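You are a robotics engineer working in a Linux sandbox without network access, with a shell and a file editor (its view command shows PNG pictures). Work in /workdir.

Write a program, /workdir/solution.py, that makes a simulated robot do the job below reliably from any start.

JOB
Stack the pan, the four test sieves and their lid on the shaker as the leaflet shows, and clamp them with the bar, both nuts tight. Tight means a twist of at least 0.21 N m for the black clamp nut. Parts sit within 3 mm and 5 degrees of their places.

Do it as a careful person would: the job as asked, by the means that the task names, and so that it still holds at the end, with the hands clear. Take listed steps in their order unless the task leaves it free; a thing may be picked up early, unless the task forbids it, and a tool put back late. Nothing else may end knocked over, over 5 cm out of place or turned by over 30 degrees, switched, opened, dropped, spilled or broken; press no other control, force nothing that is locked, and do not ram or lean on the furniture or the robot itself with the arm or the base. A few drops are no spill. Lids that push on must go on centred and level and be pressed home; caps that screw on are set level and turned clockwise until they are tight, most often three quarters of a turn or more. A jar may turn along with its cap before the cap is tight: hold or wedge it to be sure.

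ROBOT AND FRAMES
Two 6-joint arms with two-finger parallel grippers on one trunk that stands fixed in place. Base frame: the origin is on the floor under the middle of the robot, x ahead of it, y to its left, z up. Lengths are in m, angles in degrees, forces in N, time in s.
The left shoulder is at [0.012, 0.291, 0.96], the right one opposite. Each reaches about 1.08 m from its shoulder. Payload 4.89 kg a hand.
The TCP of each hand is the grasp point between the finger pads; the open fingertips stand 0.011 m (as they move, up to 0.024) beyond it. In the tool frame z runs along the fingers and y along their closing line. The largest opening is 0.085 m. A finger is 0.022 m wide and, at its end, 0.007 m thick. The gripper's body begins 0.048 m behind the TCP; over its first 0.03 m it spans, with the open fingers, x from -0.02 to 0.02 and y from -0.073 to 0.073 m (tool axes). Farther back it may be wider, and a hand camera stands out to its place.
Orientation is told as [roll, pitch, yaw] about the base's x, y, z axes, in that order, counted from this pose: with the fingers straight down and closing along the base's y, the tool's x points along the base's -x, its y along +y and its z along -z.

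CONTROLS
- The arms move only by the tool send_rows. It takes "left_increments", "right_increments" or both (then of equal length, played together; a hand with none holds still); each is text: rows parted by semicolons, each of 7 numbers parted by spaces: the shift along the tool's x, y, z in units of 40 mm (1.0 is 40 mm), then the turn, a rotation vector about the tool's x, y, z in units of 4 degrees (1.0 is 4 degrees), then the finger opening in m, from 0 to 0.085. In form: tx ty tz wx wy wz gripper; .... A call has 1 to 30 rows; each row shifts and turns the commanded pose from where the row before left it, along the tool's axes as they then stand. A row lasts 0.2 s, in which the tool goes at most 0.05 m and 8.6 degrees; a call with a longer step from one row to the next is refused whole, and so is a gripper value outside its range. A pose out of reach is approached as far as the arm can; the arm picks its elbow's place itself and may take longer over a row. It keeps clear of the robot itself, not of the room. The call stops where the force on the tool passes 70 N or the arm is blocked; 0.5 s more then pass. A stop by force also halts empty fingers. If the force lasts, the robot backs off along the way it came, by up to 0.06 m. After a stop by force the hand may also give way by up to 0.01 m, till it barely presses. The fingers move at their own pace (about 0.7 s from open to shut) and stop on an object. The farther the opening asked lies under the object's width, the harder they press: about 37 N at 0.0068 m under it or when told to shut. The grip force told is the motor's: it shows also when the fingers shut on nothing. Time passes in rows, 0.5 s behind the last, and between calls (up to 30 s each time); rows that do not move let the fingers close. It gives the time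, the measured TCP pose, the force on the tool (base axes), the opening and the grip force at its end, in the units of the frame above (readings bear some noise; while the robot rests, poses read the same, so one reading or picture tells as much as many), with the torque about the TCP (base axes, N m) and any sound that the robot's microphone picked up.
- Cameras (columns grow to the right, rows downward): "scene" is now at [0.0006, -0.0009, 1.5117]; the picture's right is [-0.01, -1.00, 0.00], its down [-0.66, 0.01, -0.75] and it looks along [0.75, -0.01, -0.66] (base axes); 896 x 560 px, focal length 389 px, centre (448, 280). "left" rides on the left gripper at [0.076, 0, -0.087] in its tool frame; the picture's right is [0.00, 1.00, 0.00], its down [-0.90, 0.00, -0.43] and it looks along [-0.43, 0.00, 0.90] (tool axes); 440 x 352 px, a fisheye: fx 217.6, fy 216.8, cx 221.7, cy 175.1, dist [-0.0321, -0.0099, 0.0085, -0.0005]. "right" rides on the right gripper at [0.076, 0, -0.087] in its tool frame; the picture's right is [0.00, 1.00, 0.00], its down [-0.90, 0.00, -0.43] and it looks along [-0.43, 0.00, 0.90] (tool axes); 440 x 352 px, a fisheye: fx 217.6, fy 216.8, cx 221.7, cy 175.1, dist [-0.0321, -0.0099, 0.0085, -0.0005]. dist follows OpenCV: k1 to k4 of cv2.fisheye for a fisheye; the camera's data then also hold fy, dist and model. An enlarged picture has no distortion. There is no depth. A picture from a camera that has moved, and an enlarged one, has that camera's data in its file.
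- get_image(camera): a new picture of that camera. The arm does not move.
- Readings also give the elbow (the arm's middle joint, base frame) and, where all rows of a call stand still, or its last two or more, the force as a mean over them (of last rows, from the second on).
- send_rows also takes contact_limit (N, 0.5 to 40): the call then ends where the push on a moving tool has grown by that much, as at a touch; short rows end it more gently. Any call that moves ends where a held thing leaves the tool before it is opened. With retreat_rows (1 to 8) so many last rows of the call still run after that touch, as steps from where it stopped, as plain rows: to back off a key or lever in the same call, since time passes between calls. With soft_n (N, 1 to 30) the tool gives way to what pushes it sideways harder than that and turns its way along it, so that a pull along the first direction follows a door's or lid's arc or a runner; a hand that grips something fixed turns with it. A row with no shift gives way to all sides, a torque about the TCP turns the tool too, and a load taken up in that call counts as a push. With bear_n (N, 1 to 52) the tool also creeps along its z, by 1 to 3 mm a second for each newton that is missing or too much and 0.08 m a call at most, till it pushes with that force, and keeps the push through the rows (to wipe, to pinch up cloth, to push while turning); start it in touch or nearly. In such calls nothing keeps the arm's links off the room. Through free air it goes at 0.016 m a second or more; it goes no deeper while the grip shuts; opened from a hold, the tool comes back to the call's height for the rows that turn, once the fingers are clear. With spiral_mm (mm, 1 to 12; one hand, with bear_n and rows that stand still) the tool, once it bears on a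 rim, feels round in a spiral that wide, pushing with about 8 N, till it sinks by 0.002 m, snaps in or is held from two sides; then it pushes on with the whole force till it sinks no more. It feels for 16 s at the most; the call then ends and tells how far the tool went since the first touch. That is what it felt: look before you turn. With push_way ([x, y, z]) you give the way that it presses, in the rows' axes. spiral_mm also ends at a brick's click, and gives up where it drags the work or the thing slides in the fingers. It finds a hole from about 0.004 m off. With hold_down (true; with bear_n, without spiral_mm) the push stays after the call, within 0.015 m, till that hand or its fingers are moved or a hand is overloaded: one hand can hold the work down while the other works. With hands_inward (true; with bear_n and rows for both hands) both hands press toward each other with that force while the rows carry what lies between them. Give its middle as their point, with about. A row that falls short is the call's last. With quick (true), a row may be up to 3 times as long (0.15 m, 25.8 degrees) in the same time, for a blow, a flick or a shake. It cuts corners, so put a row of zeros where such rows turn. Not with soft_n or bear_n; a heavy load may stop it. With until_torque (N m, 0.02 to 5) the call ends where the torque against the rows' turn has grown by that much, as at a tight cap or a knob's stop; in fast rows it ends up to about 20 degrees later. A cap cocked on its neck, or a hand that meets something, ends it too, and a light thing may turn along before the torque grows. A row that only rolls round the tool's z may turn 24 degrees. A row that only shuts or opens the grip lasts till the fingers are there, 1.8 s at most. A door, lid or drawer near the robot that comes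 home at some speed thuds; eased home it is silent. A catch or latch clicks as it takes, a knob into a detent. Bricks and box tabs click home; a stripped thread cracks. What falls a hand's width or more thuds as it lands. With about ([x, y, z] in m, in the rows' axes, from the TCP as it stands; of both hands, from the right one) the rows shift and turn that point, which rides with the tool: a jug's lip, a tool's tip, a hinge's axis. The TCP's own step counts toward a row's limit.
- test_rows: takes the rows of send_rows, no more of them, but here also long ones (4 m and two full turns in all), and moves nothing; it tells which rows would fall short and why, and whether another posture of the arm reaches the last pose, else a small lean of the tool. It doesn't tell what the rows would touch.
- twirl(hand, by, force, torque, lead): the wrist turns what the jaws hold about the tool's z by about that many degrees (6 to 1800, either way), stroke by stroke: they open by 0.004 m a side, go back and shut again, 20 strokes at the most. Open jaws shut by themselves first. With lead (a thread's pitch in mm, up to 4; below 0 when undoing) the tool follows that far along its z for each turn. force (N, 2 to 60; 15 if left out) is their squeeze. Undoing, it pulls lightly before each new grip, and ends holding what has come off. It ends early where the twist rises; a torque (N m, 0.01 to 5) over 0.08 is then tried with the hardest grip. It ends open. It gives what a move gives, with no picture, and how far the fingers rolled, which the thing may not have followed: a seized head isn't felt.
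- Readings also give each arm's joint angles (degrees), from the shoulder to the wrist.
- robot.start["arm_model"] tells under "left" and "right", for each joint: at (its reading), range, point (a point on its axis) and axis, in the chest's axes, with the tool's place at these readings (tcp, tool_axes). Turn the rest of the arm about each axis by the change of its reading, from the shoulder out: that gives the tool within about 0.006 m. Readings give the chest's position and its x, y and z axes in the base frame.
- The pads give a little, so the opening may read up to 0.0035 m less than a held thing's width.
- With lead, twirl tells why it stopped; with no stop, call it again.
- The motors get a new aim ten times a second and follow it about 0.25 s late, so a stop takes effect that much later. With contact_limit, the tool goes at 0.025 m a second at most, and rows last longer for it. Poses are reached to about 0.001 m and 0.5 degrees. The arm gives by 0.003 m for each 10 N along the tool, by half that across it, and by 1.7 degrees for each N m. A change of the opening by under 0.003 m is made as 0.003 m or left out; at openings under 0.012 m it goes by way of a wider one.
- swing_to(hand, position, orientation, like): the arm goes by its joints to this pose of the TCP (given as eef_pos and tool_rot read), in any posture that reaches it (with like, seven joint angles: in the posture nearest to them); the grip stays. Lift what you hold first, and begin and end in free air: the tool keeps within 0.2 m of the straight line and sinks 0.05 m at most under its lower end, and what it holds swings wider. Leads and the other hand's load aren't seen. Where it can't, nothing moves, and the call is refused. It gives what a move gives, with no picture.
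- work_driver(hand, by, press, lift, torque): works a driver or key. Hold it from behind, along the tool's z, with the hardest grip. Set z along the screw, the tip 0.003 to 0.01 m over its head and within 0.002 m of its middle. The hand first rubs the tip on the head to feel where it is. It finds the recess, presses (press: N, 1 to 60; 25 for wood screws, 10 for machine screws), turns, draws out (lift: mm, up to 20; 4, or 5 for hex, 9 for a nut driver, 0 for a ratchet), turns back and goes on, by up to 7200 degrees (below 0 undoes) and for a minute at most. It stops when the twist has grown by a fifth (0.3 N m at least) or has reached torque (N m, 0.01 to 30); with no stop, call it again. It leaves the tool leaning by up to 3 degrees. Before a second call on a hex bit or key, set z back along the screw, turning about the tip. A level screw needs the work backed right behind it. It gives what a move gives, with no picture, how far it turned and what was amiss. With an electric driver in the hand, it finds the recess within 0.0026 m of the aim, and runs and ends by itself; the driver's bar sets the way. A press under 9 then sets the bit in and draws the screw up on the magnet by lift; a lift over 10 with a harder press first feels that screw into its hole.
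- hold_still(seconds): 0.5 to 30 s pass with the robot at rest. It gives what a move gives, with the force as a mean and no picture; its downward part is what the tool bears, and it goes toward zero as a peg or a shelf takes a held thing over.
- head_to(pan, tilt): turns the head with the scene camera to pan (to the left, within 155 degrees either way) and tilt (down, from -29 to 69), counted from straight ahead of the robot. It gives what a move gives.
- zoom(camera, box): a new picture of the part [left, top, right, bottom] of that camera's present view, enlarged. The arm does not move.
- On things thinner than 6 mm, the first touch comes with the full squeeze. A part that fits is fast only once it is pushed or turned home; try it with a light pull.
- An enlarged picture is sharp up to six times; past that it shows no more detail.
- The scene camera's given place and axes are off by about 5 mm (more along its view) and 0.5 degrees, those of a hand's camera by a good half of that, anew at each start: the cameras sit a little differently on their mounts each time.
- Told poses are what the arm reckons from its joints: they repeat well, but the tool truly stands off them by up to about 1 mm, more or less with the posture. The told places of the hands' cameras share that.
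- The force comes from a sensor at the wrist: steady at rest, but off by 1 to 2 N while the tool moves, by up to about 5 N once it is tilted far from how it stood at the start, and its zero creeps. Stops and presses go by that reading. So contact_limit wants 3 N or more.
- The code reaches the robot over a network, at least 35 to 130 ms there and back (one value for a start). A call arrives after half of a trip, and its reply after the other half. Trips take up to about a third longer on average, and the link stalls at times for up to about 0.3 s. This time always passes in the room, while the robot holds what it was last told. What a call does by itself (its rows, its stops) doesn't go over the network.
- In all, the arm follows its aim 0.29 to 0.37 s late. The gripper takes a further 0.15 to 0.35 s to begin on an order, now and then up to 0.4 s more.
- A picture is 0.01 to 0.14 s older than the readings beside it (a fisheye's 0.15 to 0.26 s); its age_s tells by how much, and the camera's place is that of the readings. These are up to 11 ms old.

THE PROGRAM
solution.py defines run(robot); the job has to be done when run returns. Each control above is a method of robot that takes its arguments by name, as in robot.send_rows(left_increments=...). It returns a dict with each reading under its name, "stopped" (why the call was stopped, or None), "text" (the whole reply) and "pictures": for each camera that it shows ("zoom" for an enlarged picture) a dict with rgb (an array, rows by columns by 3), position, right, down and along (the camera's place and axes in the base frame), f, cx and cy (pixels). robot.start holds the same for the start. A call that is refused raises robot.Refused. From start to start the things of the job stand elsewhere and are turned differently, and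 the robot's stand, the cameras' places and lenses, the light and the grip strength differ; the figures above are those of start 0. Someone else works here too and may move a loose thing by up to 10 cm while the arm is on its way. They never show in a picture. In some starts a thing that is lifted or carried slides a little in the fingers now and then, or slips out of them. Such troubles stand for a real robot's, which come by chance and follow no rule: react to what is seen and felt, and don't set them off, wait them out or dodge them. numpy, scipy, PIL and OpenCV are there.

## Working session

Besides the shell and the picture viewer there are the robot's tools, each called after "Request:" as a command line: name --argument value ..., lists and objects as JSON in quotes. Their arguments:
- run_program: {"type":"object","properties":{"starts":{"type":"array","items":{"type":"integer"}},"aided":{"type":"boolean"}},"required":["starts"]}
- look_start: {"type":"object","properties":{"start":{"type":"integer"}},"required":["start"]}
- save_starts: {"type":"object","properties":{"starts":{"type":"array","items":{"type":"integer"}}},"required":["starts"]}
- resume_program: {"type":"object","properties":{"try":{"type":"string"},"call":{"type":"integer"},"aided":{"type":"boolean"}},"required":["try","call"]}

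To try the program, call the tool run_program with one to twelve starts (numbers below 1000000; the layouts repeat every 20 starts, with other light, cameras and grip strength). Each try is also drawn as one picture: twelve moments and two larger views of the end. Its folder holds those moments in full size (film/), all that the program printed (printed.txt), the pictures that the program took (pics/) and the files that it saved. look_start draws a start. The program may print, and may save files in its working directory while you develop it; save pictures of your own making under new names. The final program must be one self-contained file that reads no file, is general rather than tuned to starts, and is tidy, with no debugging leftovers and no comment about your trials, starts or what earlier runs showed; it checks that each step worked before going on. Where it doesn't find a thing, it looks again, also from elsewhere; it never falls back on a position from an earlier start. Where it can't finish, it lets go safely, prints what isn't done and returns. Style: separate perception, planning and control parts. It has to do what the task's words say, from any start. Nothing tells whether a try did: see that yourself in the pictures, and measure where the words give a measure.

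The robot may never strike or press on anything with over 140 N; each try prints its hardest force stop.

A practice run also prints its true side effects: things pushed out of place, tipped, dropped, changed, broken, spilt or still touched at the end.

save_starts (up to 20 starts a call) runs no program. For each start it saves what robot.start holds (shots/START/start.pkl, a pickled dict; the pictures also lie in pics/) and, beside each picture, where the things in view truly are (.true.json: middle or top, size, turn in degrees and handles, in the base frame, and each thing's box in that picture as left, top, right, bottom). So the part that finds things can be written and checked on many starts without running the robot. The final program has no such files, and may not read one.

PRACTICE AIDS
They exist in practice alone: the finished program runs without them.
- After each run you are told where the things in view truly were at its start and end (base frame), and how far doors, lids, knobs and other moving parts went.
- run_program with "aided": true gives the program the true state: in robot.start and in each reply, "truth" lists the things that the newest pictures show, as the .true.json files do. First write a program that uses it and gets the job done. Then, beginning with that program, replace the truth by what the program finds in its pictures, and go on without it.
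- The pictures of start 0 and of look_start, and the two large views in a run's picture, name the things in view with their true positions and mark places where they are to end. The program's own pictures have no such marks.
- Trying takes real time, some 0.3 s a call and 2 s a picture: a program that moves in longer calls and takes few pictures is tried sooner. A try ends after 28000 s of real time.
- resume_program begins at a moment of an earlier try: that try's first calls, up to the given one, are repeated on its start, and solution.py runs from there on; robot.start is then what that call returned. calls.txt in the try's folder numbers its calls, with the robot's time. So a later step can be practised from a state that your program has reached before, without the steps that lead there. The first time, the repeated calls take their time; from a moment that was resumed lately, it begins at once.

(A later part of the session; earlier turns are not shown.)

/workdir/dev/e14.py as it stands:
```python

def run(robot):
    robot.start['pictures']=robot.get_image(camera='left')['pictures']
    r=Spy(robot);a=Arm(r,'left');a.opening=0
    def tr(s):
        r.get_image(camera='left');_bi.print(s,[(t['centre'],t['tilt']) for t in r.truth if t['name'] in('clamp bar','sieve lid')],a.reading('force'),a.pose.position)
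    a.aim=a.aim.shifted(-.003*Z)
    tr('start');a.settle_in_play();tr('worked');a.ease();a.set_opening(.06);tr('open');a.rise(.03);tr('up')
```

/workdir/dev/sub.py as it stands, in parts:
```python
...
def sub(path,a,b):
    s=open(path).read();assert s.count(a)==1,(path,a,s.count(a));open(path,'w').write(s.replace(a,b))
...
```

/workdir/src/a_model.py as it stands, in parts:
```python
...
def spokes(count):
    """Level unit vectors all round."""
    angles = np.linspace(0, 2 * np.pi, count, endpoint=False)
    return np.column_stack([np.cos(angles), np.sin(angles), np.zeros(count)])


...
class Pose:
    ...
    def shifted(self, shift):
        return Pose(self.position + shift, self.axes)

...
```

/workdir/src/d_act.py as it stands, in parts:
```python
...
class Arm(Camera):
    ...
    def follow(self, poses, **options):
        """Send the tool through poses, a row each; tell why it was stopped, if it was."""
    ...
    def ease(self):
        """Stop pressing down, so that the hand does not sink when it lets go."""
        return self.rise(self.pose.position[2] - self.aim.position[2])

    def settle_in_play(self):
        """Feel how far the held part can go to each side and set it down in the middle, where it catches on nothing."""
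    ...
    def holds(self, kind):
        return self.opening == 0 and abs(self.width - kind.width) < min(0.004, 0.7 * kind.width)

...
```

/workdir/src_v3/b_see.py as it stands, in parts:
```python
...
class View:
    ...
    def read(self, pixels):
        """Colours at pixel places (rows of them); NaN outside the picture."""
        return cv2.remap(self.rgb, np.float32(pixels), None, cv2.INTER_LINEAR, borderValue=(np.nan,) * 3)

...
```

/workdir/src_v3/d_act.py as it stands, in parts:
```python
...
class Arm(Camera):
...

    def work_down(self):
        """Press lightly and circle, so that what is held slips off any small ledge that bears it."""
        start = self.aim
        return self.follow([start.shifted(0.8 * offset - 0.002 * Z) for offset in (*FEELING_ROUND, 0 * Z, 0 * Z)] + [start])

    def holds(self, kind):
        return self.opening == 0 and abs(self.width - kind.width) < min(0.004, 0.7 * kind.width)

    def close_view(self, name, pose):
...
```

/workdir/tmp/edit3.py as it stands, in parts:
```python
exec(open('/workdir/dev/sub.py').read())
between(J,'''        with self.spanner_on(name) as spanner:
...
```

```bash
cd /workdir; cat src/a_model.py src/c_plan.py
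```

```text
"""Stack the pan, the sieves and the lid on the shaker and clamp them with the bar and two nuts."""

import itertools
from contextlib import contextmanager, suppress
from dataclasses import dataclass, field

import cv2
import numpy as np
from scipy import ndimage
from scipy.spatial.transform import Rotation

# ======================================================================================
# The things of the job and the robot (m, degrees, N)
# ======================================================================================

SIEVES = ("blue", "green", "yellow", "red")
STACK = ("pan",) + SIEVES + ("lid",)
NUTS = ("nut left", "nut right")
BENEATH = dict(zip(STACK[1:], STACK))

BENCH_HEIGHT = 0.74

RIM_OUTER, RIM_INNER, RIM_HEIGHT, FOOT_HEIGHT = 0.0525, 0.0499, 0.032, 0.007
SIEVE_BORE, SIEVE_DEPTH = 0.0492, 0.0229
LID_HEIGHT, LID_DISC, KNOB_RADIUS, KNOB_HEIGHT = 0.010, 0.003, 0.009, 0.024
BAR_HALF, BAR_HEIGHT, BAR_HOLE, BAR_WINDOW = (0.0188, 0.0918), 0.010, 0.0052, 0.0122
REST_HALF, REST_HEIGHT = (0.026, 0.070), 0.013
NUT_RADIUS, NUT_BORE, NUT_HEIGHT, HUB_HEIGHT = 0.016, 0.0045, 0.017, 0.005
CHAMFER, THREAD_PITCH, THREAD_RUN = 0.001, 0.00125, 0.0075
TIGHT = 0.21

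PLATE_HEIGHT, PLATE_HALF, PLATE_THICKNESS = 0.0525, (0.0616, 0.0916), 0.008
BODY_HALF = (0.078, 0.108)
RING_INNER, RING_OUTER, RING_HEIGHT, RING_FLOOR = 0.050, 0.055, 0.0053, 0.0015
ROD_OFFSET, ROD_RADIUS, ROD_LENGTH = 0.074, 0.004, 0.1653

SIDE = {"left": 1, "right": -1}
ARM_BASE = np.array([0.06, 0.42, 0.96])
UPPER_ARM, FOREARM, WRIST_ASIDE, WRIST_AHEAD, WRIST_TO_TCP = 0.425, 0.392, 0.134, 0.100, 0.242
FINGER_HALF_WIDTH, FULLY_OPEN = 0.011, 0.085
CAMERA_PLACE, CAMERA_AXIS = np.array([0.076, 0.0, -0.087]), np.array([-0.43, 0.0, 0.903])

X, Y, Z = np.eye(3)
FINGERS_DOWN = np.diag([-1.0, 1.0, -1.0])

# The leaflet's steps in their order: where the top face of each part rests, counted from the middle of the plate.
# A nut rests on the start of its thread.
SEATS = {name: (RING_FLOOR + RIM_HEIGHT + level * (RIM_HEIGHT - FOOT_HEIGHT)) * Z for level, name in enumerate(STACK[:-1])}
SEATS["lid"] = SEATS[SIEVES[-1]] + LID_DISC * Z
SEATS["bar"] = SEATS["lid"] + BAR_HEIGHT * Z
SEATS.update({nut: SEATS["bar"] + (NUT_HEIGHT + THREAD_RUN) * Z + side * ROD_OFFSET * Y for nut, side in zip(NUTS, (1, -1))})
SEARCH_ORDER = ("bar", *SIEVES, "lid", "pan", *NUTS)


@dataclass(frozen=True)
class Kind:
    """How one kind of part is shaped and held."""

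    half: tuple  # the plan is this rectangle, widened all round by radius
    radius: float
    height: float
    grip_points: tuple  # where the pads meet it, in its own frame
    grip_yaw: float
    grip_depth: float  # how far the fingertips may go under a grip point
    width: float  # between the pads
    opening: float  # of the fingers on their way to it
    most_tilt: int  # of the fingers that hold it
    hover: float  # height over its seat from which it is lowered
    most_rise: float  # that it may seem to stand over its seat when it is in
    most_lean: float  # likewise
    least_support: float  # that the edges in a picture give to its outline


WALL = (RIM_OUTER + SIEVE_BORE) / 2
RING = Kind(
    half=(0, 0), radius=RIM_OUTER, height=RIM_HEIGHT,
    grip_points=((0, WALL, -0.009), (0, -WALL, -0.009)), grip_yaw=0, grip_depth=0.0095, width=0.0032, opening=0.024,
    most_tilt=30, hover=0.020, most_rise=0.002, most_lean=1.5, least_support=0.5,
)
LID = Kind(
    half=(0, 0), radius=RIM_OUTER, height=LID_HEIGHT,
    grip_points=((0, 0, 0.012),), grip_yaw=0, grip_depth=0.008, width=0.018, opening=0.045,
    most_tilt=55, hover=0.020, most_rise=0.003, most_lean=3, least_support=0.33,
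)
BAR = Kind(
    half=BAR_HALF, radius=0, height=BAR_HEIGHT,
    grip_points=((0, 0, -0.005),), grip_yaw=90, grip_depth=0.0025, width=0.038, opening=0.060,
    most_tilt=30, hover=0.042, most_rise=0.005, most_lean=4, least_support=0.42,
)
NUT = Kind(
    half=(0, 0), radius=NUT_RADIUS, height=NUT_HEIGHT,
    grip_points=((0, 0, -0.006),), grip_yaw=0, grip_depth=0.008, width=0.032, opening=0.050,
    most_tilt=35, hover=0.024, most_rise=0.003, most_lean=3, least_support=0.45,
)


def kind_of(name):
    return {"lid": LID, "bar": BAR, "nut": NUT}.get(name.split()[0], RING)


class Trouble(Exception):
    """A step did not work."""


def turned(rotation_vector):
    return Rotation.from_rotvec(rotation_vector, degrees=True).as_matrix()


def turn_of(matrix):
    return Rotation.from_matrix(matrix).as_rotvec(degrees=True)


def unit(vectors):
    return vectors / np.maximum(np.linalg.norm(vectors, axis=-1, keepdims=True), 1e-12)


def spokes(count):
    """Level unit vectors all round."""
    angles = np.linspace(0, 2 * np.pi, count, endpoint=False)
    return np.column_stack([np.cos(angles), np.sin(angles), np.zeros(count)])


def wrapped(angle, period=360.0):
    return (angle + period / 2) % period - period / 2


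def fingertip(opening):
    """How far the fingertips stand beyond the TCP."""
    return float(np.interp(opening, [0.003, 0.03, 0.05, 0.07, 0.085], [0.0242, 0.0237, 0.021, 0.0163, 0.011]))


@dataclass
class Pose:
    """A frame in the base frame. A part's frame lies in the middle of its top face, z up."""

    position: np.ndarray
    axes: np.ndarray = field(default_factory=lambda: np.eye(3))

    def __matmul__(self, other):
        return Pose(self.outward(other.position), self.axes @ other.axes)

    def inverse(self):
        return Pose(-self.position @ self.axes, self.axes.T)

    def outward(self, points):
        return np.asarray(points) @ self.axes.T + self.position

    def inward(self, points):
        return (np.asarray(points) - self.position) @ self.axes

    def shifted(self, shift):
        return Pose(self.position + shift, self.axes)

    def turned_about(self, point, rotation_vector):
        matrix = turned(rotation_vector)
        return Pose(point + matrix @ (self.position - point), matrix @ self.axes)

    @property
    def yaw(self):
        return np.degrees(np.arctan2(-self.axes[0, 1], self.axes[1, 1]))

    @property
    def lean(self):
        return np.degrees(np.arccos(np.clip(self.axes[2, 2], -1, 1)))


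def tool_axes(angles):
    """The tool's axes for [roll, pitch, yaw], one triple or many."""
    return Rotation.from_euler("xyz", angles, degrees=True).as_matrix() @ FINGERS_DOWN


def tool_angles(axes):
    return Rotation.from_matrix(axes @ FINGERS_DOWN).as_euler("xyz", degrees=True)


def tilted_tool(yaw, tilt):
    """Tool axes with a level closing line and the fingers tilted toward the direction yaw."""
    return tool_axes([0.0, -tilt, yaw])


# ======================================================================================
# Planning
# ======================================================================================


@dataclass
class Solid:
    """An obstacle: an upright prism under pose, with a rounded rectangle for its plan."""

    pose: Pose
    half: tuple
    radius: float
    height: float
    handled: bool = False  # the fingers are meant to come close to it

    def distance(self, points):
        local = self.pose.inward(points)
        dx, dy = np.abs(local[..., 0]) - self.half[0], np.abs(local[..., 1]) - self.half[1]
        aside = np.hypot(np.maximum(dx, 0), np.maximum(dy, 0)) + np.minimum(np.maximum(dx, dy), 0) - self.radius
        above = np.abs(local[..., 2] + self.height / 2) - self.height / 2
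        return np.hypot(np.maximum(aside, 0), np.maximum(above, 0)) + np.minimum(np.maximum(aside, above), 0)


def part_solids(name, pose, handled=False):
    kind = kind_of(name)
    solids = [Solid(pose, kind.half, kind.radius, kind.height, handled)]
    if kind is LID:
        solids.append(Solid(pose.shifted(KNOB_HEIGHT * Z), (0, 0), KNOB_RADIUS, KNOB_HEIGHT, handled))
    return solids


def fixed_solids(shaker, handled=False):
    """The bench, the shaker, and the back of the bench with the leaflet and the jars."""

    def at(x, y, z):
        return shaker @ Pose(np.array([x, y, z]))

    return [
        Solid(at(0.2, 0, -PLATE_HEIGHT), (0.55, 0.9), 0, 0.1, handled),
        Solid(at(0, 0, -PLATE_THICKNESS), BODY_HALF, 0, PLATE_HEIGHT),
        Solid(at(0, 0, RING_HEIGHT), PLATE_HALF, 0, PLATE_HEIGHT, handled),
        Solid(at(0, ROD_OFFSET, ROD_LENGTH), (0, 0), ROD_RADIUS, ROD_LENGTH),
        Solid(at(0, -ROD_OFFSET, ROD_LENGTH), (0, 0), ROD_RADIUS, ROD_LENGTH),
        Solid(at(0.39, 0.31, 0.25), (0.2, 0.3), 0, 0.4),
        Solid(at(0.48, -0.3, 0.1), (0.2, 0.3), 0, 0.2),
    ]


def finger_balls(opening):
    gap, tip = opening / 2 + 0.007, fingertip(opening)
    return np.array([(x, y, tip - back, 0.008) for x in (-0.004, 0.004) for y in (-gap, gap) for back in (0.008, 0.026)])


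def hand_balls(opening):
    """Balls (x, y, z, radius) in the tool frame that cover the gripper behind its fingers."""
    gap, tip = opening / 2, fingertip(opening)
    linkage = [(gap + 0.012, tip - 0.048, 0.015), (gap / 2 + 0.036, tip - 0.072, 0.016), (gap / 4 + 0.046, -0.08, 0.018)]
    balls = [(0, side * y, z, radius) for side in (-1, 1) for y, z, radius in linkage]
    balls += [(0, 0, -0.065, 0.024), (0.08, 0, -0.097, 0.027), (0.052, 0, -0.128, 0.025), (0, 0, -WRIST_TO_TCP, 0.058)]
    return np.array(balls + [(0, 0, z, 0.044) for z in (-0.105, -0.135, -0.165, -0.195)])


def load_balls(name, hold):
    """Balls in the tool frame that cover a held part."""
    kind = kind_of(name)
    radius = min(kind.height / 2, 0.008)
    if kind is BAR:
        plan = np.array([(x, y, 0) for x in (-0.014, 0.014) for y in np.linspace(-0.087, 0.087, 15)])
    else:
        plan = np.vstack([spokes(20) * (kind.radius - radius), spokes(6) * kind.radius / 2.5])
    middles = np.vstack([plan - depth * Z for depth in {radius, kind.height - radius}])
    return np.column_stack([hold.outward(middles), np.full(len(middles), radius)])


def arm_posture(hand, positions, axes):
    """For tool poses: the span from shoulder to wrist, the last joint's angle, and points along the forearm."""
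    side = SIDE[hand]
    base = ARM_BASE * [1, side, 1]
    pointing = axes[:, :, 2]
    wrist = positions - WRIST_TO_TCP * pointing - base
    bearing = np.arctan2(wrist[:, 1], wrist[:, 0])
    bearing += side * np.arcsin(np.minimum(1, WRIST_ASIDE / np.hypot(wrist[:, 0], wrist[:, 1])))
    ahead = np.column_stack([np.cos(bearing), np.sin(bearing), np.zeros(len(bearing))])
    left = np.cross(Z, ahead)
    link = unit(np.cross(pointing, left))
    inner_wrist = wrist - WRIST_AHEAD * link
    out, up = np.sum(inner_wrist * ahead, 1), inner_wrist[:, 2]
    span = np.hypot(out, up)
    rise = np.arctan2(up, out) + np.arccos(np.clip((span**2 + UPPER_ARM**2 - FOREARM**2) / (2 * span * UPPER_ARM), -1, 1))
    elbow = UPPER_ARM * (np.cos(rise)[:, None] * ahead + np.sin(rise)[:, None] * Z)
    end = out[:, None] * ahead + up[:, None] * Z
    forearm = [inner_wrist, (inner_wrist + end) / 2] + [end + share * (elbow - end) for share in (0, 0.2, 0.4)]
    roll = np.degrees(np.arctan2(-np.sum(link * axes[:, :, 1], 1), -np.sum(link * axes[:, :, 0], 1)))
    return span, roll, np.stack(forearm, 1) + base


def strain(hand, positions, axes, solids, opening, load=None):
    """How awkward tool poses are: 0 with room to spare, infinite out of reach or in collision."""
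    span, roll, forearm = arm_posture(hand, positions, axes)
    fingers = finger_balls(opening)
    balls = np.vstack([fingers, hand_balls(opening)] + ([] if load is None else [load]))
    middles = np.concatenate([positions[:, None] + np.einsum("nij,bj->nbi", axes, balls[:, :3]), forearm], 1)
    radii = np.concatenate([balls[:, 3], np.full(forearm.shape[1], 0.058)])
    room = np.full(len(positions), np.inf)
    for solid in solids:
        first = len(fingers) if solid.handled else 0
        room = np.minimum(room, np.min(solid.distance(middles[:, first:]) - radii[first:], 1))
    cost = (np.maximum(span - 0.785, 0) / 0.015) ** 2 + (np.maximum(0.022 - room, 0) / 0.008) ** 2
    cost += (np.maximum(np.abs(roll) - 120, 0) / 50) ** 2
    return np.where((span < 0.8155) & (span > 0.25) & (np.abs(roll) < 169) & (room > 0.002), cost, np.inf)


def strain_of(hand, poses, solids, opening, load=None):
    return strain(hand, np.array([p.position for p in poses]), np.array([p.axes for p in poses]), solids, opening, load)


def grasp_in_part(kind, point, tilt):
    """The tool's pose in a part's frame when it holds the part at point."""
    axes = tilted_tool(kind.grip_yaw, tilt)
    slant = np.radians(abs(tilt))
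    inset = (kind.grip_depth - (FINGER_HALF_WIDTH - 0.001) * np.sin(slant)) / np.cos(slant)
    return Pose(np.array(point) - axes[:, 2] * (fingertip(kind.width) - inset), axes)


def spun(pose, yaw):
    """The pose turned about its own upright axis to this yaw."""
    return Pose(pose.position, pose.axes @ turned((yaw - pose.yaw) * Z))


def turn_strains(hand, kind, pose, yaws, grasp, rise, solids):
    """The strain of holding a part at pose and rise over it, for each yaw of the part."""
    turns = turned(np.outer(yaws, Z))
    positions, axes = pose.position + turns @ grasp.position, turns @ grasp.axes
    return np.maximum(*(strain(hand, positions + up * Z, axes, solids, kind.opening) for up in (0, rise)))


@dataclass
class Grip:
    """A way to take a part to its seat: the hand, its pose in the part's frame, and the part's yaw at both ends."""

    hand: str
    grasp: Pose
    pick_yaw: float
    seat_yaw: float
    cost: float


APPROACH = 0.045
YAW_STEP = 7.5
ALL_ROUND = np.arange(-180, 180, YAW_STEP)


def plan_grip(name, pose, seat, solids):
    """The easiest grip that serves both at the part's place and at its seat."""
    kind = kind_of(name)
    pick_yaws, seat_yaws = (wrapped(p.yaw + np.array([0, 180])) if kind is BAR else ALL_ROUND for p in (pose, seat))
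    best = Grip("", pose, 0, 0, np.inf)
    tilts = sorted(range(-kind.most_tilt, kind.most_tilt + 1, 5), key=abs)
    for tilt, hand, point in itertools.product(tilts, SIDE, kind.grip_points):
        cost = (tilt / 15) ** 2
        if cost >= best.cost:
            break
        grasp = grasp_in_part(kind, point, tilt)
        picks = turn_strains(hand, kind, pose, pick_yaws, grasp, APPROACH, solids)
        if cost + picks.min() >= best.cost:
            continue
        seats = turn_strains(hand, kind, seat, seat_yaws, grasp, kind.hover, solids)
        costs = cost + picks[:, None] + seats + (wrapped(pick_yaws[:, None] - seat_yaws) / 120) ** 2
        pick, place = np.unravel_index(costs.argmin(), costs.shape)
        if costs[pick, place] < best.cost:
            best = Grip(hand, grasp, pick_yaws[pick], seat_yaws[place], costs[pick, place])
    if not np.isfinite(best.cost):
        raise Trouble(f"no hand can take the {name} to its place")
    return best


@dataclass
class Strokes:
    """A way to turn a nut: the hand, its pose in the nut's frame, the middle yaw and half of the longest stroke."""

    hand: str
    grasp: Pose
    middle: float
    half: float
    cost: float


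def plan_strokes(nut, solids):
    """The easiest way to turn a nut in long strokes."""
    options = []
    for hand, tilt in itertools.product(SIDE, range(-NUT.most_tilt, NUT.most_tilt + 1, 5)):
        grasp = grasp_in_part(NUT, NUT.grip_points[0], tilt)
        strains = turn_strains(hand, NUT, nut, ALL_ROUND, grasp, 0.012, solids)
        for steps in range(3, 12):
            worst = ndimage.maximum_filter1d(strains, 2 * steps + 1, mode="wrap")
            cost = worst.min() + (tilt / 15) ** 2 + 30 / steps
            options.append(Strokes(hand, grasp, ALL_ROUND[worst.argmin()], steps * YAW_STEP, cost))
    best = min(options, key=lambda option: option.cost)
    if not np.isfinite(best.cost):
        raise Trouble("no hand can turn the nut")
    return best


def unwound_angles(hand, pose):
    """A tool pose's [roll, pitch, yaw], with the yaw counted as the last joint winds."""
    angles = tool_angles(pose.axes)
    offset = pose.position - ARM_BASE * [1, SIDE[hand], 1]
    expected = np.degrees(np.arctan2(offset[1], offset[0])) + arm_posture(hand, pose.position[None], pose.axes[None])[1][0]
    angles[2] = expected + wrapped(angles[2] - expected)
    return angles


def sampled(corners, step, turn):
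    """Points (x, y, z, roll, pitch, yaw) along straight legs through corners, without the first corner."""
    legs = []
    for start, end in zip(corners, corners[1:]):
        count = max(np.linalg.norm(end[:3] - start[:3]) / step, np.abs(end[3:] - start[3:]).sum() / turn, 1)
        legs.append(np.linspace(start, end, int(np.ceil(count)) + 1)[1:])
    return np.vstack(legs)


def plan_route(hand, start, goal, solids, opening, load=None):
    """Corners of a short, clear way between two tool poses; it rises or draws back near its ends as needed."""
    first, last = (np.concatenate([p.position, unwound_angles(hand, p)]) for p in (start, goal))
    detours = [np.array([-back, 0, up, 0, 0, 0]) for back in (0, 0.06, 0.13, 0.22) for up in (0, 0.03, 0.07, 0.13, 0.22)]
    routes = [np.array([first, first + a, last + b, last]) for a in detours for b in detours]
    lengths = [np.linalg.norm(np.diff(route[:, :3], axis=0), axis=1).sum() for route in routes]
    ends = strain_of(hand, [start, goal], solids, opening, load)
    allowed = np.max(ends[np.isfinite(ends)], initial=0)
    best, best_cost = None, np.inf
    for index in np.argsort(lengths):
        if lengths[index] >= best_cost:
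            break
        points = sampled(routes[index], 0.01, 6)
        points = points[np.linalg.norm(points[:, :3] - first[:3], axis=1) > (0 if np.isfinite(ends[0]) else 0.025)]
        costs = strain(hand, points[:, :3], tool_axes(points[:, 3:]), solids, opening, load) if len(points) else np.zeros(1)
        cost = lengths[index] + 0.002 * costs.sum() + 0.1 * max(costs.max() - allowed, 0)
        if cost < best_cost:
            best, best_cost = routes[index], cost
    if best is None:
        raise Trouble(f"no clear way for the {hand} hand")
    return best


def viewpoint(hand, target, yaw, tilt, distance, solids):
    """A tool pose from which the camera looks at target, drawn toward the shoulder as far as the reach needs."""
    axes = tilted_tool(yaw, tilt)
    ideal = Pose(target - axes @ (CAMERA_PLACE + distance * CAMERA_AXIS), axes)
    inward = unit((ARM_BASE * [1, SIDE[hand], 1] - ideal.position) * [1, 1, 0])
    shifts = [back * inward + up * Z for back in np.arange(0, 0.16, 0.015) for up in (0, 0.03, 0.06)]
    costs = strain_of(hand, [ideal.shifted(shift) for shift in shifts], solids, FULLY_OPEN)
    costs += np.linalg.norm(shifts, axis=1) / 0.03
    if not np.isfinite(costs.min()):
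        raise Trouble(f"the {hand} hand cannot get a view")
    return ideal.shifted(shifts[costs.argmin()])


def lookout(target, solids):
    """The hand, and its pose, for a look at target from above."""
    hand = "left" if target[1] > 0 else "right"
    ahead = target - ARM_BASE * [1, SIDE[hand], 1]
    return hand, viewpoint(hand, target, np.degrees(np.arctan2(ahead[1], ahead[0])), 5, 0.3, solids)
```

```bash
cd /workdir; cat src/d_act.py
```

```text
# ======================================================================================
# Control
# ======================================================================================

FEELING_ROUND = np.vstack([np.zeros((2, 3)), 0.0015 * spokes(6), 0.003 * spokes(8)])


class Camera:
    """A camera, with the corrections that calibration has found for it."""

    def __init__(self, robot, name):
        self.robot, self.name = robot, name
        self.mount, self.bias = Pose(np.zeros(3)), np.zeros(3)
        self.last_whole = robot.start["pictures"][name]

    def view_of(self, picture):
        return View(picture, self.mount, self.bias)

    def wide(self):
        self.last_whole = self.robot.get_image(camera=self.name)["pictures"][self.name]
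        return self.view_of(self.last_whole)

    def expected(self):
        """The whole view as the camera stands now, without a new picture."""
        return self.view_of(self.last_whole)

    def enlarged(self, points):
        """A close view that holds these points."""
        whole = self.expected()
        size = np.array(whole.rgb.shape[1::-1])
        pixels = whole.project(points)
        low, high = np.clip(pixels.min(0), 0, size - 24), np.clip(pixels.max(0), 0, size)
        box = [int(v) for v in (*low, *np.maximum(high + 1, low + 24).clip(0, size))]
        return self.view_of(self.robot.zoom(camera=self.name, box=box)["pictures"]["zoom"])


class Arm(Camera):
    """One arm with its gripper and its camera."""

    def __init__(self, robot, name):
        super().__init__(robot, name)
        self.reply, self.opening = robot.start, FULLY_OPEN
        self.aim = self.pose
        self.camera_in_tool = self.pose.inverse() @ super().view_of(self.last_whole).told

    def reading(self, what):
        return np.array(self.reply[f"{self.name}_{what}"], float)

    @property
    def pose(self):
        return Pose(self.reading("eef_pos") + self.bias, tool_axes(self.reading("tool_rot")))

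    @property
    def width(self):
        return float(self.reading("width"))

    def view_of(self, picture):
        return View(picture, self.mount, self.bias, self.pose, self.width)

    def expected(self):
        view = super().expected()
        view.camera = self.pose @ self.camera_in_tool @ self.mount
        return view

    def rebase(self, shift):
        """Count this arm's readings from a frame that is shifted by so much."""
        self.bias, self.aim = self.bias + shift, self.aim.shifted(shift)

    def follow(self, poses, **options):
        """Send the tool through poses, a row each; tell why it was stopped, if it was."""
        for first in range(0, len(poses), 30):
            rows = []
            for pose in poses[first : first + 30]:
                step, self.aim = self.aim.inverse() @ pose, pose
                rows.append(" ".join(f"{v:.5f}" for v in (*step.position / 0.04, *turn_of(step.axes) / 4, self.opening)))
            self.reply = self.robot.send_rows(**{f"{self.name}_increments": ";".join(rows)}, **options)
            if self.reply["stopped"]:
                self.aim = self.pose
                return self.reply["stopped"]
        return None

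    def straight(self, goal, step=0.02, turn=4.0, rest=1, **options):
        """Go to goal in a straight line, and stand there for rest rows."""
        start = self.aim
        shift, twist = goal.position - start.position, turn_of(goal.axes @ start.axes.T)

        def on_line(share):
            return Pose(start.position + share * shift, turned(share * twist) @ start.axes)

        count = int(np.ceil(max(np.linalg.norm(shift) / step, np.linalg.norm(twist) / turn, 1)))
        stopped = self.follow([on_line(k / count) for k in range(1, count + 1)] + [goal] * rest, **options)
        if stopped and "on the row's line" in self.reply["text"]:
            self.aim = on_line(np.clip((self.pose.position - start.position) @ shift / max(shift @ shift, 1e-9), 0, 1))
        return stopped

    def travel(self, goal, solids, load=None):
        """Go to goal round the obstacles."""
        corners = plan_route(self.name, self.aim, goal, solids, max(self.opening, self.width), load)
        points = sampled(corners, *((0.035, 8) if load is None else (0.025, 6)))
        stopped = self.follow([Pose(point[:3], tool_axes(point[3:])) for point in points] + [goal] * 2)
        self.reset_aim()
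        if stopped or np.linalg.norm(self.pose.position - goal.position) > 0.015:
            raise Trouble(f"the {self.name} hand did not get there: {stopped or 'out of reach'}")

    def reset_aim(self):
        """In free air the tool stands where it was sent, so its reading ends the drift of the summed rows."""
        self.aim = self.pose

    def set_opening(self, opening):
        wider, self.opening = opening > self.opening, opening
        self.follow([self.aim])
        if wider:
            self.reset_aim()

    def rise(self, height, rest=1):
        return self.straight(self.aim.shifted(height * Z), step=0.012, rest=rest)

    def ease(self):
        """Stop pressing down, so that the hand does not sink when it lets go."""
        return self.rise(self.pose.position[2] - self.aim.position[2])

    def settle_in_play(self):
        """Feel how far the held part can go to each side and set it down in the middle, where it catches on nothing."""
        self.ease()
        start, ends = self.aim, []
        for offset in 0.0026 * spokes(4):
            self.straight(start.shifted(offset))
            ends.append(self.pose.position)
        middle = Pose(np.mean(ends, 0), start.axes)
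        self.straight(middle)
        self.reset_aim()
        self.straight(middle)
        self.rise(-0.003)

    def holds(self, kind):
        return self.opening == 0 and abs(self.width - kind.width) < min(0.004, 0.7 * kind.width)

    def close_view(self, name, pose):
        """An enlarged view of a part."""
        kind = kind_of(name)
        edge = spokes(16) * (kind.radius + 0.012) + np.sign(spokes(16).round(6)) * (*kind.half, 0)
        return self.enlarged(pose.outward(np.vstack([edge, edge - kind.height * Z])))


class Spanner:
    """A hand that turns a nut on its rod, stroke by stroke. Angles count clockwise."""

    OPEN, LIGHT_GRIP, HARD_GRIP = 0.042, 0.028, 0.0
    FIRM = 1.25 * TIGHT

    def __init__(self, arm, nut, strokes):
        self.arm, self.centre, self.strokes, self.angle = arm, nut.position.copy(), strokes, 0.0

    def pose_at(self, angle):
        return Pose(self.centre, turned((self.strokes.middle - angle) * Z)) @ self.strokes.grasp

    @property
    def twist(self):
        """The torque about the rod, against a clockwise turn, as the sensor reads it."""
        lever = self.arm.pose.position - self.centre
        return (self.arm.reading("torque") + np.cross(lever, self.arm.reading("force")))[2]

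    def swing(self, angle, speed=8.0):
        """Move the hand round the rod to angle, by speed degrees a row."""
        angles = np.linspace(self.angle, angle, int(np.ceil(abs(angle - self.angle) / speed)) + 1)
        stopped = self.arm.follow([self.pose_at(a) for a in (*angles[1:], angle)])
        self.angle = angle
        if stopped:
            raise Trouble(f"the hand at the nut was stopped: {stopped}")

    def take(self, opening):
        self.arm.reset_aim()
        self.arm.set_opening(opening)
        if abs(self.arm.width - NUT.width) > 0.003:
            raise Trouble("the fingers missed the nut")
        self.recentre()

    def recentre(self):
        """The nut draws the hand along the closing line, and so tells where its axis lies."""
        across = unit(self.arm.pose.axes[:, 1] * [1, 1, 0])
        self.centre += across * (across @ (self.arm.pose.position - self.centre))

    def run_down(self, length):
        """Screw the nut down its thread by length."""
        degrees = 360 * length / THREAD_PITCH
        count = int(np.ceil(degrees / (2 * self.strokes.half)))
        for _ in range(count):
            self.swing(-degrees / count / 2)
            self.take(self.LIGHT_GRIP)
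            self.swing(degrees / count / 2)
            self.recentre()
            self.arm.set_opening(self.OPEN)
            self.centre[2] -= length / count

    def hard_stroke(self):
        """One stroke with the hardest grip; give the twist that the nut stood at its end.

        On a fast nut the pads ride over the facets, so the twist comes in waves; the empty hand gives the zero.
        """
        half = self.strokes.half
        self.swing(-half)
        zero_before = self.twist
        self.take(self.HARD_GRIP)
        angles, twists = half - 7.5 * np.arange(5, -1, -1), []
        for angle in angles:
            self.swing(angle, speed=2.5 if twists else 8.0)
            twists.append(self.twist)
        self.arm.set_opening(self.OPEN)
        return np.sort(twists - np.interp(angles, (-half, half), (zero_before, self.twist)))[-2]

    def tighten(self):
        """Turn on till the nut has stood firm in two strokes running; give the twist that it stood in both."""
        twists = [0.0]
        while min(twists[-2:]) < self.FIRM and len(twists) <= 10:
            twists.append(self.hard_stroke())
        return min(twists[-2:])
```

```bash
cd /workdir; cat src/e_job.py
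```

```text
# ======================================================================================
# The job
# ======================================================================================

BENCH_MIDDLE, BENCH_HALF = (0.85, 0.03), (0.33, 0.62)
LIKELY_FROM_HEAD, LIKELY_FROM_HAND, WELL_SUPPORTED = 0.75, 0.6, 0.4
RUN_DOWN = dict(zip(NUTS, (THREAD_RUN - 0.0006, THREAD_RUN - 0.0001)))
NEARLY_HOME = THREAD_RUN - 0.0025
ATTEMPTS = 6


@dataclass
class Load:
    """A part in the hand: its pose in the tool frame, and where it was taken from."""

    name: str
    hold: Pose
    origin: Pose


class Bench:
    """What is known of the shaker and the parts."""

    def __init__(self):
        self.shaker = None
        self.loose, self.placed, self.thread_start, self.tight = {}, {}, {}, set()

    def solids(self, handling=None):
        """All obstacles; while a part is handled, the fingers may come close to it and to what bears it."""
        if self.shaker is None:
            return []
        solids = fixed_solids(self.shaker, handling is not None)
        for name, pose in {**self.loose, **self.placed}.items():
            solids += part_solids(name, pose, name == handling or (handling is not None and name in self.placed))
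        return solids

    def taken(self, but):
        """Where a part that lies on the bench can't be."""
        others = [part_solids(name, pose)[0] for name, pose in self.loose.items() if name != but]
        return fixed_solids(self.shaker)[1:] + others

    def resting_height(self, name):
        kind = kind_of(name)
        return self.shaker.position[2] - PLATE_HEIGHT + kind.height + REST_HEIGHT * (kind is BAR)

    def on_bench(self, name, pose):
        return pose.position[2] < self.resting_height(name) + PLATE_HEIGHT / 2

    def seat_of(self, name):
        """A part of the stack goes onto the one beneath it, a trifle nearer to the shaker's axis."""
        seat = self.shaker @ Pose(SEATS[name])
        if name in BENEATH:
            offset = self.placed[BENEATH[name]].position - self.shaker.outward(SEATS[BENEATH[name]])
            seat = seat.shifted(offset - np.clip(offset, -0.0003, 0.0003))
        return seat

    def undone(self):
        return [f"the {name} is not in place" for name in SEATS if name not in self.placed] + [
            f"the {name} is not tight" for name in NUTS if name not in self.tight
        ]


def seated(name, pose, seat):
    kind, (x, y, z) = kind_of(name), seat.inward(pose.position)
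    return np.hypot(x, y) < 0.005 and -0.004 < z < kind.most_rise and pose.lean < kind.most_lean


class Job:
    """The steps of the work. One arm works at a time."""

    def __init__(self, robot):
        self.robot, self.bench = robot, Bench()
        self.arms = {hand: Arm(robot, hand) for hand in SIDE}
        self.scene = Camera(robot, "scene")
        self.arm, self.load, self.astray = self.arms["left"], None, set()

    # ---- the arms ----

    def park(self, arm):
        goal = Pose(np.array([0.5, 0.58 * SIDE[arm.name], 1.12]), FINGERS_DOWN)
        if np.linalg.norm(arm.aim.position - goal.position) > 0.02:
            arm.travel(goal, self.bench.solids())

    def park_both(self):
        for arm in sorted(self.arms.values(), key=lambda arm: arm is not self.arm):
            self.park(arm)

    def send(self, hand, goal, opening):
        """Bring an empty hand to goal, with the other out of its way."""
        for arm in self.arms.values():
            if arm.name != hand:
                self.park(arm)
        self.arm = self.arms[hand]
        self.arm.opening = opening
        self.arm.travel(goal, self.bench.solids())

    # ---- looking ----

    def bench_from_head(self):
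        self.park_both()
        self.scene.wide()
        corners = np.array([(x, y, 0) for x in (-0.9, 0.9) for y in (-0.05, 0.9)])
        middle = np.array([*BENCH_MIDDLE, BENCH_HEIGHT])
        views = [self.scene.enlarged(middle + corners * (*BENCH_HALF, 0) * (1, side, 1)) for side in (1, -1)]
        return Overhead(views, BENCH_MIDDLE, BENCH_HALF)

    def find_shaker(self):
        for pan, tilt in ((0, 42), (12, 48), (-12, 36)):
            self.robot.head_to(pan=pan, tilt=tilt)
            pose, likeness = self.bench_from_head().find("shaker", BENCH_HEIGHT + PLATE_HEIGHT)
            if likeness > LIKELY_FROM_HEAD:
                self.bench.shaker = pose
                return
        raise Trouble("the shaker is not to be seen")

    def calibrate(self):
        """Look at the empty shaker from all round, to find it and how each hand's camera sits on its mount."""
        box = [(x, y, 0) for x in (-0.08, 0.08) for y in (-0.11, 0.11)] + [(0, y, ROD_LENGTH) for y in (-0.09, 0.09)]
        bench = self.bench
        from_head = bench.shaker
        for hand, arm in self.arms.items():
            views = []
            for yaw, tilt in ((80, -15), (20, 25), (-30, 10), (-90, 18)):
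                target = bench.shaker.position + 0.03 * Z
                self.send(hand, viewpoint(hand, target, yaw * SIDE[hand], tilt, 0.33, bench.solids()), FULLY_OPEN)
                if bench.shaker is from_head:
                    bench.shaker = Overhead([arm.wide()], target[:2], (0.16, 0.19)).find("shaker", from_head.position[2])[0]
                views.append(arm.enlarged(bench.shaker.outward(box)))
            freedom = [0.003, 0.003, 0.0003, 0, 0, 1]
            fit = fit_outline(views, shaker_outline, bench.shaker, freedom, [0.003] * 3 + [0.3] * 3)
            if fit.support < WELL_SUPPORTED:
                raise Trouble(f"the {hand} camera does not make out the shaker")
            arm.mount = fit.mount
            if hand == "left":
                bench.shaker = fit.pose
            else:
                arm.rebase(bench.shaker.position - fit.pose.position)
        self.scene.bias = self.scene.bias + (bench.shaker.position - from_head.position) * [1, 1, 0]

    def survey(self):
        """Find from the head what is still to be placed."""
        bench, overhead = self.bench, self.bench_from_head()
        known, bench.loose = bench.loose, {}
        for name in SEARCH_ORDER:
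            if name not in bench.placed:
                pose, likeness = overhead.find(name, bench.resting_height(name), bench.taken(name))
                if likeness > LIKELY_FROM_HEAD:
                    bench.loose[name] = pose
        nuts = [name for name in NUTS if name in bench.loose]
        bench.loose.update(zip(nuts, sorted((bench.loose[name] for name in nuts), key=lambda pose: -pose.position[1])))
        bench.loose = {**known, **bench.loose}

    def measure(self, name, pose, *freedom, fitter=fit_part):
        """The pose of a part that lies near pose, from a close look."""
        kind = kind_of(name)
        fit = fitter(self.arm.close_view(name, pose), kind, pose, *freedom)
        if fit.support < kind.least_support:
            raise Trouble(f"the {name} is not where it was expected")
        return fit.pose

    def sight(self, name, near):
        """Look with the working hand for a loose part round the pose near."""
        bench, overhead = self.bench, Overhead([self.arm.wide()], near.position[:2], (0.22, 0.22))
        on_bench = bench.on_bench(name, near)
        if on_bench:
            pose, likeness = overhead.find(name, bench.resting_height(name), bench.taken(name), favour=0.2)
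        else:
            pose, likeness = overhead.find(name, near.position[2], within=0.04, favour=0.1)
        if likeness < LIKELY_FROM_HAND:
            raise Trouble(f"the {name} is not where it was")
        rise = 0.001 if on_bench and name != "bar" else 0.005
        bench.loose[name] = self.measure(name, pose, 0.0025, 0 if on_bench else 3, rise)

    def places_to_search(self, name):
        """Where a part was last, then where the head sees it, then all over the bench."""
        bench = self.bench
        seat, height = bench.seat_of(name).position, bench.resting_height(name)
        last = bench.loose.pop(name).position if name in bench.loose else np.array([*BENCH_MIDDLE, 0])
        if np.linalg.norm(last - seat) < 0.1:
            yield seat
        yield np.array([*last[:2], height])
        self.survey()
        if name in bench.loose:
            yield bench.loose.pop(name).position
        spots = [np.array([x, y, height]) for x in (0.7, 0.95) for y in (-0.45, -0.2, 0.25, 0.5)]
        yield from sorted(spots, key=lambda spot: np.linalg.norm(spot - last))

    def search(self, name):
        for place in self.places_to_search(name):
            try:
                self.send(*lookout(place, self.bench.solids()), FULLY_OPEN)
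                self.sight(name, Pose(place))
                return
            except Trouble:
                continue
        raise Trouble(f"the {name} is nowhere to be seen")

    def sight_seat(self, name, grip):
        """Measure a seat from where the part will be held over it: the camera's errors then cancel."""
        bench, kind = self.bench, kind_of(name)
        seat = spun(bench.seat_of(name), grip.seat_yaw)
        if not bench.on_bench(name, bench.loose[name]):
            return seat
        self.send(grip.hand, (seat @ grip.grasp).shifted(kind.hover * Z), kind.opening)
        if name in BENEATH:
            beneath = BENEATH[name]
            bench.placed[beneath] = self.measure(beneath, bench.placed[beneath], 0.0015, 0.5)
            return spun(bench.seat_of(name), grip.seat_yaw)
        if kind is RING:
            outline, marks, size = shaker_outline, [0 * Z], 0.08
        else:
            sides = (1, -1) if kind is BAR else (np.sign(SEATS[name][1]),)
            outline, marks, size = rod_tips_outline, [side * ROD_OFFSET * Y + ROD_LENGTH * Z for side in sides], 0.02
        views = [self.arm.enlarged(bench.shaker.outward(mark + size * spokes(16))) for mark in marks]
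        freedom = [0.0012, 0.0012, 0.0003 if kind is NUT else 0.001, 0, 0, 0.3 * (kind is BAR)]
        fit = fit_outline(views, outline, bench.shaker, freedom)
        return fit.pose @ bench.shaker.inverse() @ seat if fit.support > WELL_SUPPORTED else seat

    # ---- moving parts ----

    def approach(self, name):
        """Bring a hand over a loose part; give the part's pose, the hand's pose on it, and the seat."""
        bench, kind = self.bench, kind_of(name)
        sighted_for = seat = None
        for _ in range(4):
            before = bench.loose[name]
            grip = plan_grip(name, before, bench.seat_of(name), bench.solids(name))
            if sighted_for != (grip.hand, grip.seat_yaw, *grip.grasp.position):
                sighted_for, seat = (grip.hand, grip.seat_yaw, *grip.grasp.position), self.sight_seat(name, grip)
            self.send(grip.hand, (spun(before, grip.pick_yaw) @ grip.grasp).shifted(APPROACH * Z), kind.opening)
            if bench.on_bench(name, before):
                self.sight(name, before)
            else:
                bench.loose[name] = self.measure(name, before, 0.002, 2)
            part = bench.loose[name]
            turn = wrapped(part.yaw - grip.pick_yaw, 180) if kind is BAR else 0
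            part = spun(part, grip.pick_yaw + turn)
            goal = part @ grip.grasp
            clear = np.isfinite(strain_of(grip.hand, [goal], bench.solids(name), kind.opening)[0])
            if clear and abs(turn) < 8 and np.linalg.norm(part.position - before.position) < 0.012:
                return part, goal, seat
        raise Trouble(f"the {name} does not stay put")

    def pick(self, name, part, goal):
        arm = self.arm
        stopped = arm.straight(goal.shifted(0.033 * Z), step=0.008, rest=0, contact_limit=6)
        if stopped or arm.straight(goal, step=0.005, contact_limit=6):
            raise Trouble(f"the fingers met something on their way to the {name}")
        arm.set_opening(0)
        if not arm.holds(kind_of(name)):
            raise Trouble(f"the fingers missed the {name}")
        self.load = Load(name, arm.pose.inverse() @ part, part)
        del self.bench.loose[name]
        arm.straight(goal.shifted(APPROACH * Z), step=0.012)
        self.check_load()

    def check_load(self):
        """See that the part is still held, and how it sits in the fingers; give its pose."""
        arm, load = self.arm, self.load
        if not arm.holds(kind_of(load.name)):
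            raise Trouble(f"the {load.name} has slipped out of the fingers")
        pose = self.measure(load.name, arm.pose @ load.hold, fitter=fit_held_part)
        load.hold = arm.pose.inverse() @ pose
        return pose

    def carry(self, place, height):
        """Bring the held part to height over place."""
        load = self.load
        goal = (place @ load.hold.inverse()).shifted(height * Z)
        self.arm.travel(goal, self.bench.solids(), load_balls(load.name, load.hold))

    def set_down(self, goal, height):
        """Lower the hand from height over goal till the held part rests; give the part's pose."""
        self.arm.straight(goal.shifted(height * Z), step=0.002, turn=1)
        self.arm.straight(goal.shifted(-0.003 * Z), step=0.002, contact_limit=8)
        return self.check_load()

    def lower(self, name, seat):
        """Set the held part into its seat; while it catches on an edge, try again a little aside."""
        hover = kind_of(name).hover
        for offset in FEELING_ROUND:
            self.check_load()
            goal = seat.shifted(offset) @ self.load.hold.inverse()
            if seated(name, self.set_down(goal, hover - 0.004), seat):
                return goal
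            self.arm.straight(goal.shifted(hover * Z), step=0.004)
        raise Trouble(f"the {name} does not go into its seat")

    def centre(self, goal):
        """Move a held part of the stack onto the shaker's axis, so that the play between the parts does not add up."""
        pose = self.arm.pose @ self.load.hold
        for _ in range(2):
            miss = (self.bench.shaker.position - pose.position) * [1, 1, 0]
            if np.linalg.norm(miss) > 0.001:
                goal = goal.shifted(0.8 * miss)
                pose = self.set_down(goal, 0.003)

    def release(self):
        """Let go of the held part and draw the hand up; the part counts as loose."""
        arm, load, self.load = self.arm, self.load, None
        self.bench.loose[load.name] = arm.pose @ load.hold
        arm.ease()
        arm.set_opening(kind_of(load.name).opening)
        arm.rise(APPROACH, rest=2)

    def install(self, name):
        """Bring a part to its seat."""
        bench = self.bench
        if name in self.astray or name not in bench.loose:
            self.search(name)
        self.astray.add(name)
        seat = bench.seat_of(name)
        if not seated(name, bench.loose[name], seat):
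            part, goal, seat = self.approach(name)
            self.pick(name, part, goal)
            self.carry(seat, kind_of(name).hover)
            goal = self.lower(name, seat)
            if name in STACK:
                self.centre(goal)
            elif name == "bar":
                self.arm.settle_in_play()
            self.release()
            bench.loose[name] = self.measure(name, bench.loose[name], 0.001, 2, 0.002)
            if not seated(name, bench.loose[name], seat):
                raise Trouble(f"the {name} did not stay in its seat")
        pose = bench.loose.pop(name)
        bench.placed[name] = Pose(np.array([*pose.position[:2], bench.seat_of(name).position[2]])) if name in NUTS else pose

    def withdraw(self, name):
        """After a mishap: set down what is held, open the fingers and draw the hand up."""
        arm, load = self.arm, self.load
        if load:
            if arm.holds(kind_of(name)):
                with suppress(Trouble):
                    arm.rise(0.02)
                    self.carry(load.origin, APPROACH)
            if arm.holds(kind_of(name)):
                drop = (arm.pose @ load.hold).position[2] - self.bench.resting_height(name) + 0.005
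                arm.straight(arm.aim.shifted(-drop * Z), step=0.004, contact_limit=8)
            self.release()
        elif name:
            arm.set_opening(max(arm.opening, kind_of(name).opening))
            arm.rise(0.03)

    # ---- the clamp ----

    @contextmanager
    def spanner_on(self, name):
        """Put a hand round a nut that is on its rod, and take it away afterwards."""
        bench = self.bench
        strokes = plan_strokes(bench.placed[name], bench.solids(name))
        spanner = Spanner(self.arms[strokes.hand], bench.placed[name], strokes)
        self.send(strokes.hand, spanner.pose_at(0).shifted(0.03 * Z), Spanner.OPEN)
        if self.arm.straight(spanner.pose_at(0), step=0.005, contact_limit=8):
            raise Trouble(f"the fingers met something on their way to the {name}")
        try:
            yield spanner
        finally:
            bench.placed[name] = Pose(spanner.centre)
        self.arm.rise(0.03, rest=2)

    def descent(self, name, spanner):
        """How far a nut has come down its thread, by comparing with the first look at it."""
        spanner.swing(0)
        height = self.measure(name, Pose(spanner.centre), 0.001, 0, 0.002).position[2]
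        return self.bench.thread_start.setdefault(name, height) - height

    def run_down(self, name):
        """Screw a nut down till it is just short of the bar: one nut alone would tip the bar."""
        with self.spanner_on(name) as spanner:
            descent = self.descent(name, spanner)
            for _ in range(2):
                if RUN_DOWN[name] - descent > 0.0008:
                    spanner.centre[2] = self.bench.seat_of(name).position[2] - descent
                    spanner.run_down(RUN_DOWN[name] - descent)
                    descent = self.descent(name, spanner)
            if descent < NEARLY_HOME:
                raise Trouble(f"the {name} does not run down its thread")

    def tighten(self, name):
        self.bench.tight.discard(name)
        with self.spanner_on(name) as spanner:
            twist = spanner.tighten()
            if twist < 1.05 * TIGHT:
                raise Trouble(f"the {name} stands a twist of only {twist:.2f} N m")
            if self.descent(name, spanner) < NEARLY_HOME:
                raise Trouble(f"the {name} stands too high")
        self.bench.tight.add(name)
        print(f"the {name} stands a twist of {twist:.2f} N m")

    # ---- the whole ----

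    def attempt(self, step, name=None):
        """Do a step; after a mishap, withdraw and do it again."""
        for _ in range(ATTEMPTS):
            try:
                return step(name) if name else step()
            except (Trouble, self.robot.Refused) as trouble:
                print(f"{trouble}; trying again")
                self.withdraw(name)
        raise Trouble(f"{ATTEMPTS} attempts have failed")

    def do(self):
        for step in (self.find_shaker, self.calibrate, self.survey):
            self.attempt(step)
        for name in SEATS:
            self.attempt(self.install, name)
            if name in NUTS:
                self.attempt(self.run_down, name)
        for name in (*NUTS, NUTS[0]):
            self.attempt(self.tighten, name)


def run(robot):
    job = Job(robot)
    for part_of_job in (job.do, job.park_both):
        try:
            part_of_job()
        except (Trouble, robot.Refused) as trouble:
            print(f"Giving up: {trouble}")
    print("; ".join(job.bench.undone()) or "The stack is clamped.")
```

```bash
cd /workdir; cat dev/sub.py; python3 - <<'E'
exec(open('dev/sub.py').read())
s=open('src/d_act.py').read()
a=s.index('    def settle_in_play(self):'); b=s.index('    def holds(self')
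s=s[:a]+'''    def work_down(self):
        """Slide the held part to and fro through its play under a light push, so that it drops past any ledge."""
        self.ease()
        middle = self.aim.shifted(-0.002 * Z)
        reaches = 0.003 * np.sin(np.linspace(0, 2 * np.pi, 13))
        self.follow([middle.shifted(reach * way) for way in spokes(8)[:4] for reach in reaches] + [middle])

'''+s[b:]
open('src/d_act.py','w').write(s)
for f in('src/e_job.py','dev/e14.py'):
    s=open(f).read().replace('settle_in_play','work_down');open(f,'w').write(s)
E
dev/build.sh dev/e14.py; ls runs | tail -20
```

```text
A,B,C,D,J=['/workdir/src/'+f for f in('a_model.py','b_see.py','c_plan.py','d_act.py','e_job.py')]
def sub(path,a,b):
    s=open(path).read();assert s.count(a)==1,(path,a,s.count(a));open(path,'w').write(s.replace(a,b))
def between(path,a,b,new):
    s=open(path).read();assert s.count(a)==1,(a,s.count(a));i=s.index(a);j=s.index(b,i+1) if b else len(s);open(path,'w').write(s[:i]+new+s[j:])
028_start34
028_start37
028_start39
028_start47
028_start48
028_start49
029_start50
029_start51
029_start52
029_start53
029_start54
029_start55
029_start56
029_start57
029_start58
029_start59
029_start60
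029_start61
030_start57
031_start37
```

Request:
resume_program --try "029_start57" --call 166 --aided true

```text
start 57: the program ran to its end; ended at 342 s after 11 calls; force stops 0; side effects: none; picture: runs/032_start57/film.png
truly, at the start (base frame, m): steel catch pan middle [0.799, -0.168, 0.756], turned -97.0 degrees; blue test sieve middle [0.916, 0.424, 0.756], turned -82.0 degrees; green test sieve middle [0.938, -0.344, 0.756], turned -118.0 degrees; yellow test sieve middle [0.747, 0.41, 0.756], turned -97.0 degrees; red test sieve middle [0.873, 0.271, 0.756], turned -81.0 degrees; sieve lid middle [0.999, -0.162, 0.757], turned -123.0 degrees; clamp bar middle [0.717, 0.017, 0.758], turned -66.0 degrees; black clamp nut middle [0.732, 0.253, 0.748], turned 23.0 degrees; black clamp nut middle [0.694, -0.171, 0.748], turned -17.0 degrees
truly, at the end (base frame, m): steel catch pan middle [0.875, 0.05, 0.81], turned -97.0 degrees; blue test sieve middle [0.876, 0.05, 0.835], turned -84.0 degrees; green test sieve middle [0.875, 0.05, 0.86], turned -118.0 degrees; yellow test sieve middle [0.876, 0.05, 0.885], turned -98.0 degrees; red test sieve middle [0.876, 0.05, 0.91], turned -83.0 degrees; sieve lid middle [0.876, 0.05, 0.936], turned -123.0 degrees; clamp bar middle [0.875, 0.051, 0.934], turned -90.0 degrees; black clamp nut middle [0.732, 0.253, 0.748], turned 23.0 degrees; black clamp nut middle [0.694, -0.171, 0.748], turned -17.0 degrees; bar rest middle [0.717, 0.017, 0.746], turned -66.0 degrees; leaflet middle [1.142, 0.362, 0.873], turned -90.0 degrees
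start [([0.876, 0.05, 0.936], 0), ([0.875, 0.051, 0.934], 1)] [-0.6 -1.4  5.1] [0.875  0.0598 0.9567]
worked [([0.876, 0.05, 0.936], 0), ([0.875, 0.051, 0.934], 0)] [-0.6 -1.2  5. ] [0.875  0.0593 0.9566]
open [([0.876, 0.05, 0.936], 0), ([0.875, 0.051, 0.934], 0)] [-1.1  0.6  1.4] [0.875  0.0593 0.9571]
up [([0.876, 0.05, 0.936], 0), ([0.875, 0.051, 0.934], 0)] [-0.8  0.   1.4] [0.8752 0.0595 0.9873]
```

Request:
resume_program --try "026_start37" --call 169 --aided true

```text
start 37: the program ran to its end; ended at 336 s after 11 calls; force stops 0; side effects: none; picture: runs/033_start37/film.png
truly, at the start (base frame, m): steel catch pan middle [0.799, -0.168, 0.756], turned -97.0 degrees; blue test sieve middle [0.916, 0.424, 0.756], turned -82.0 degrees; green test sieve middle [0.938, -0.344, 0.756], turned -118.0 degrees; yellow test sieve middle [0.747, 0.41, 0.756], turned -97.0 degrees; red test sieve middle [0.873, 0.271, 0.756], turned -81.0 degrees; sieve lid middle [0.999, -0.162, 0.757], turned -123.0 degrees; clamp bar middle [0.717, 0.017, 0.758], turned -66.0 degrees; black clamp nut middle [0.732, 0.253, 0.748], turned 23.0 degrees; black clamp nut middle [0.694, -0.171, 0.748], turned -17.0 degrees
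truly, at the end (base frame, m): steel catch pan middle [0.875, 0.05, 0.81], turned -88.0 degrees; blue test sieve middle [0.875, 0.049, 0.835], turned -82.0 degrees; green test sieve middle [0.875, 0.05, 0.86], turned -118.0 degrees; yellow test sieve middle [0.876, 0.05, 0.885], turned -94.0 degrees; red test sieve middle [0.875, 0.05, 0.91], turned -80.0 degrees; sieve lid middle [0.876, 0.049, 0.936], turned -123.0 degrees; clamp bar middle [0.875, 0.051, 0.934], turned -90.0 degrees; black clamp nut middle [0.732, 0.253, 0.748], turned 23.0 degrees; black clamp nut middle [0.694, -0.171, 0.748], turned -17.0 degrees; bar rest middle [0.717, 0.017, 0.746], turned -66.0 degrees; leaflet middle [1.142, 0.362, 0.873], turned -90.0 degrees
start [([0.876, 0.049, 0.936], 0), ([0.875, 0.051, 0.935], 0)] [ 0.4 -3.8  1.3] [0.875  0.0602 0.9568]
worked [([0.876, 0.049, 0.936], 0), ([0.876, 0.051, 0.934], 0)] [ 1.5 -3.8  0.1] [0.8759 0.0599 0.956 ]
open [([0.876, 0.049, 0.936], 0), ([0.875, 0.051, 0.934], 0)] [ 0.4 -0.8 -0.2] [0.8759 0.061  0.9571]
up [([0.876, 0.049, 0.936], 0), ([0.875, 0.051, 0.934], 0)] [ 0.6 -0.6 -0.2] [0.8754 0.061  0.9871]
```

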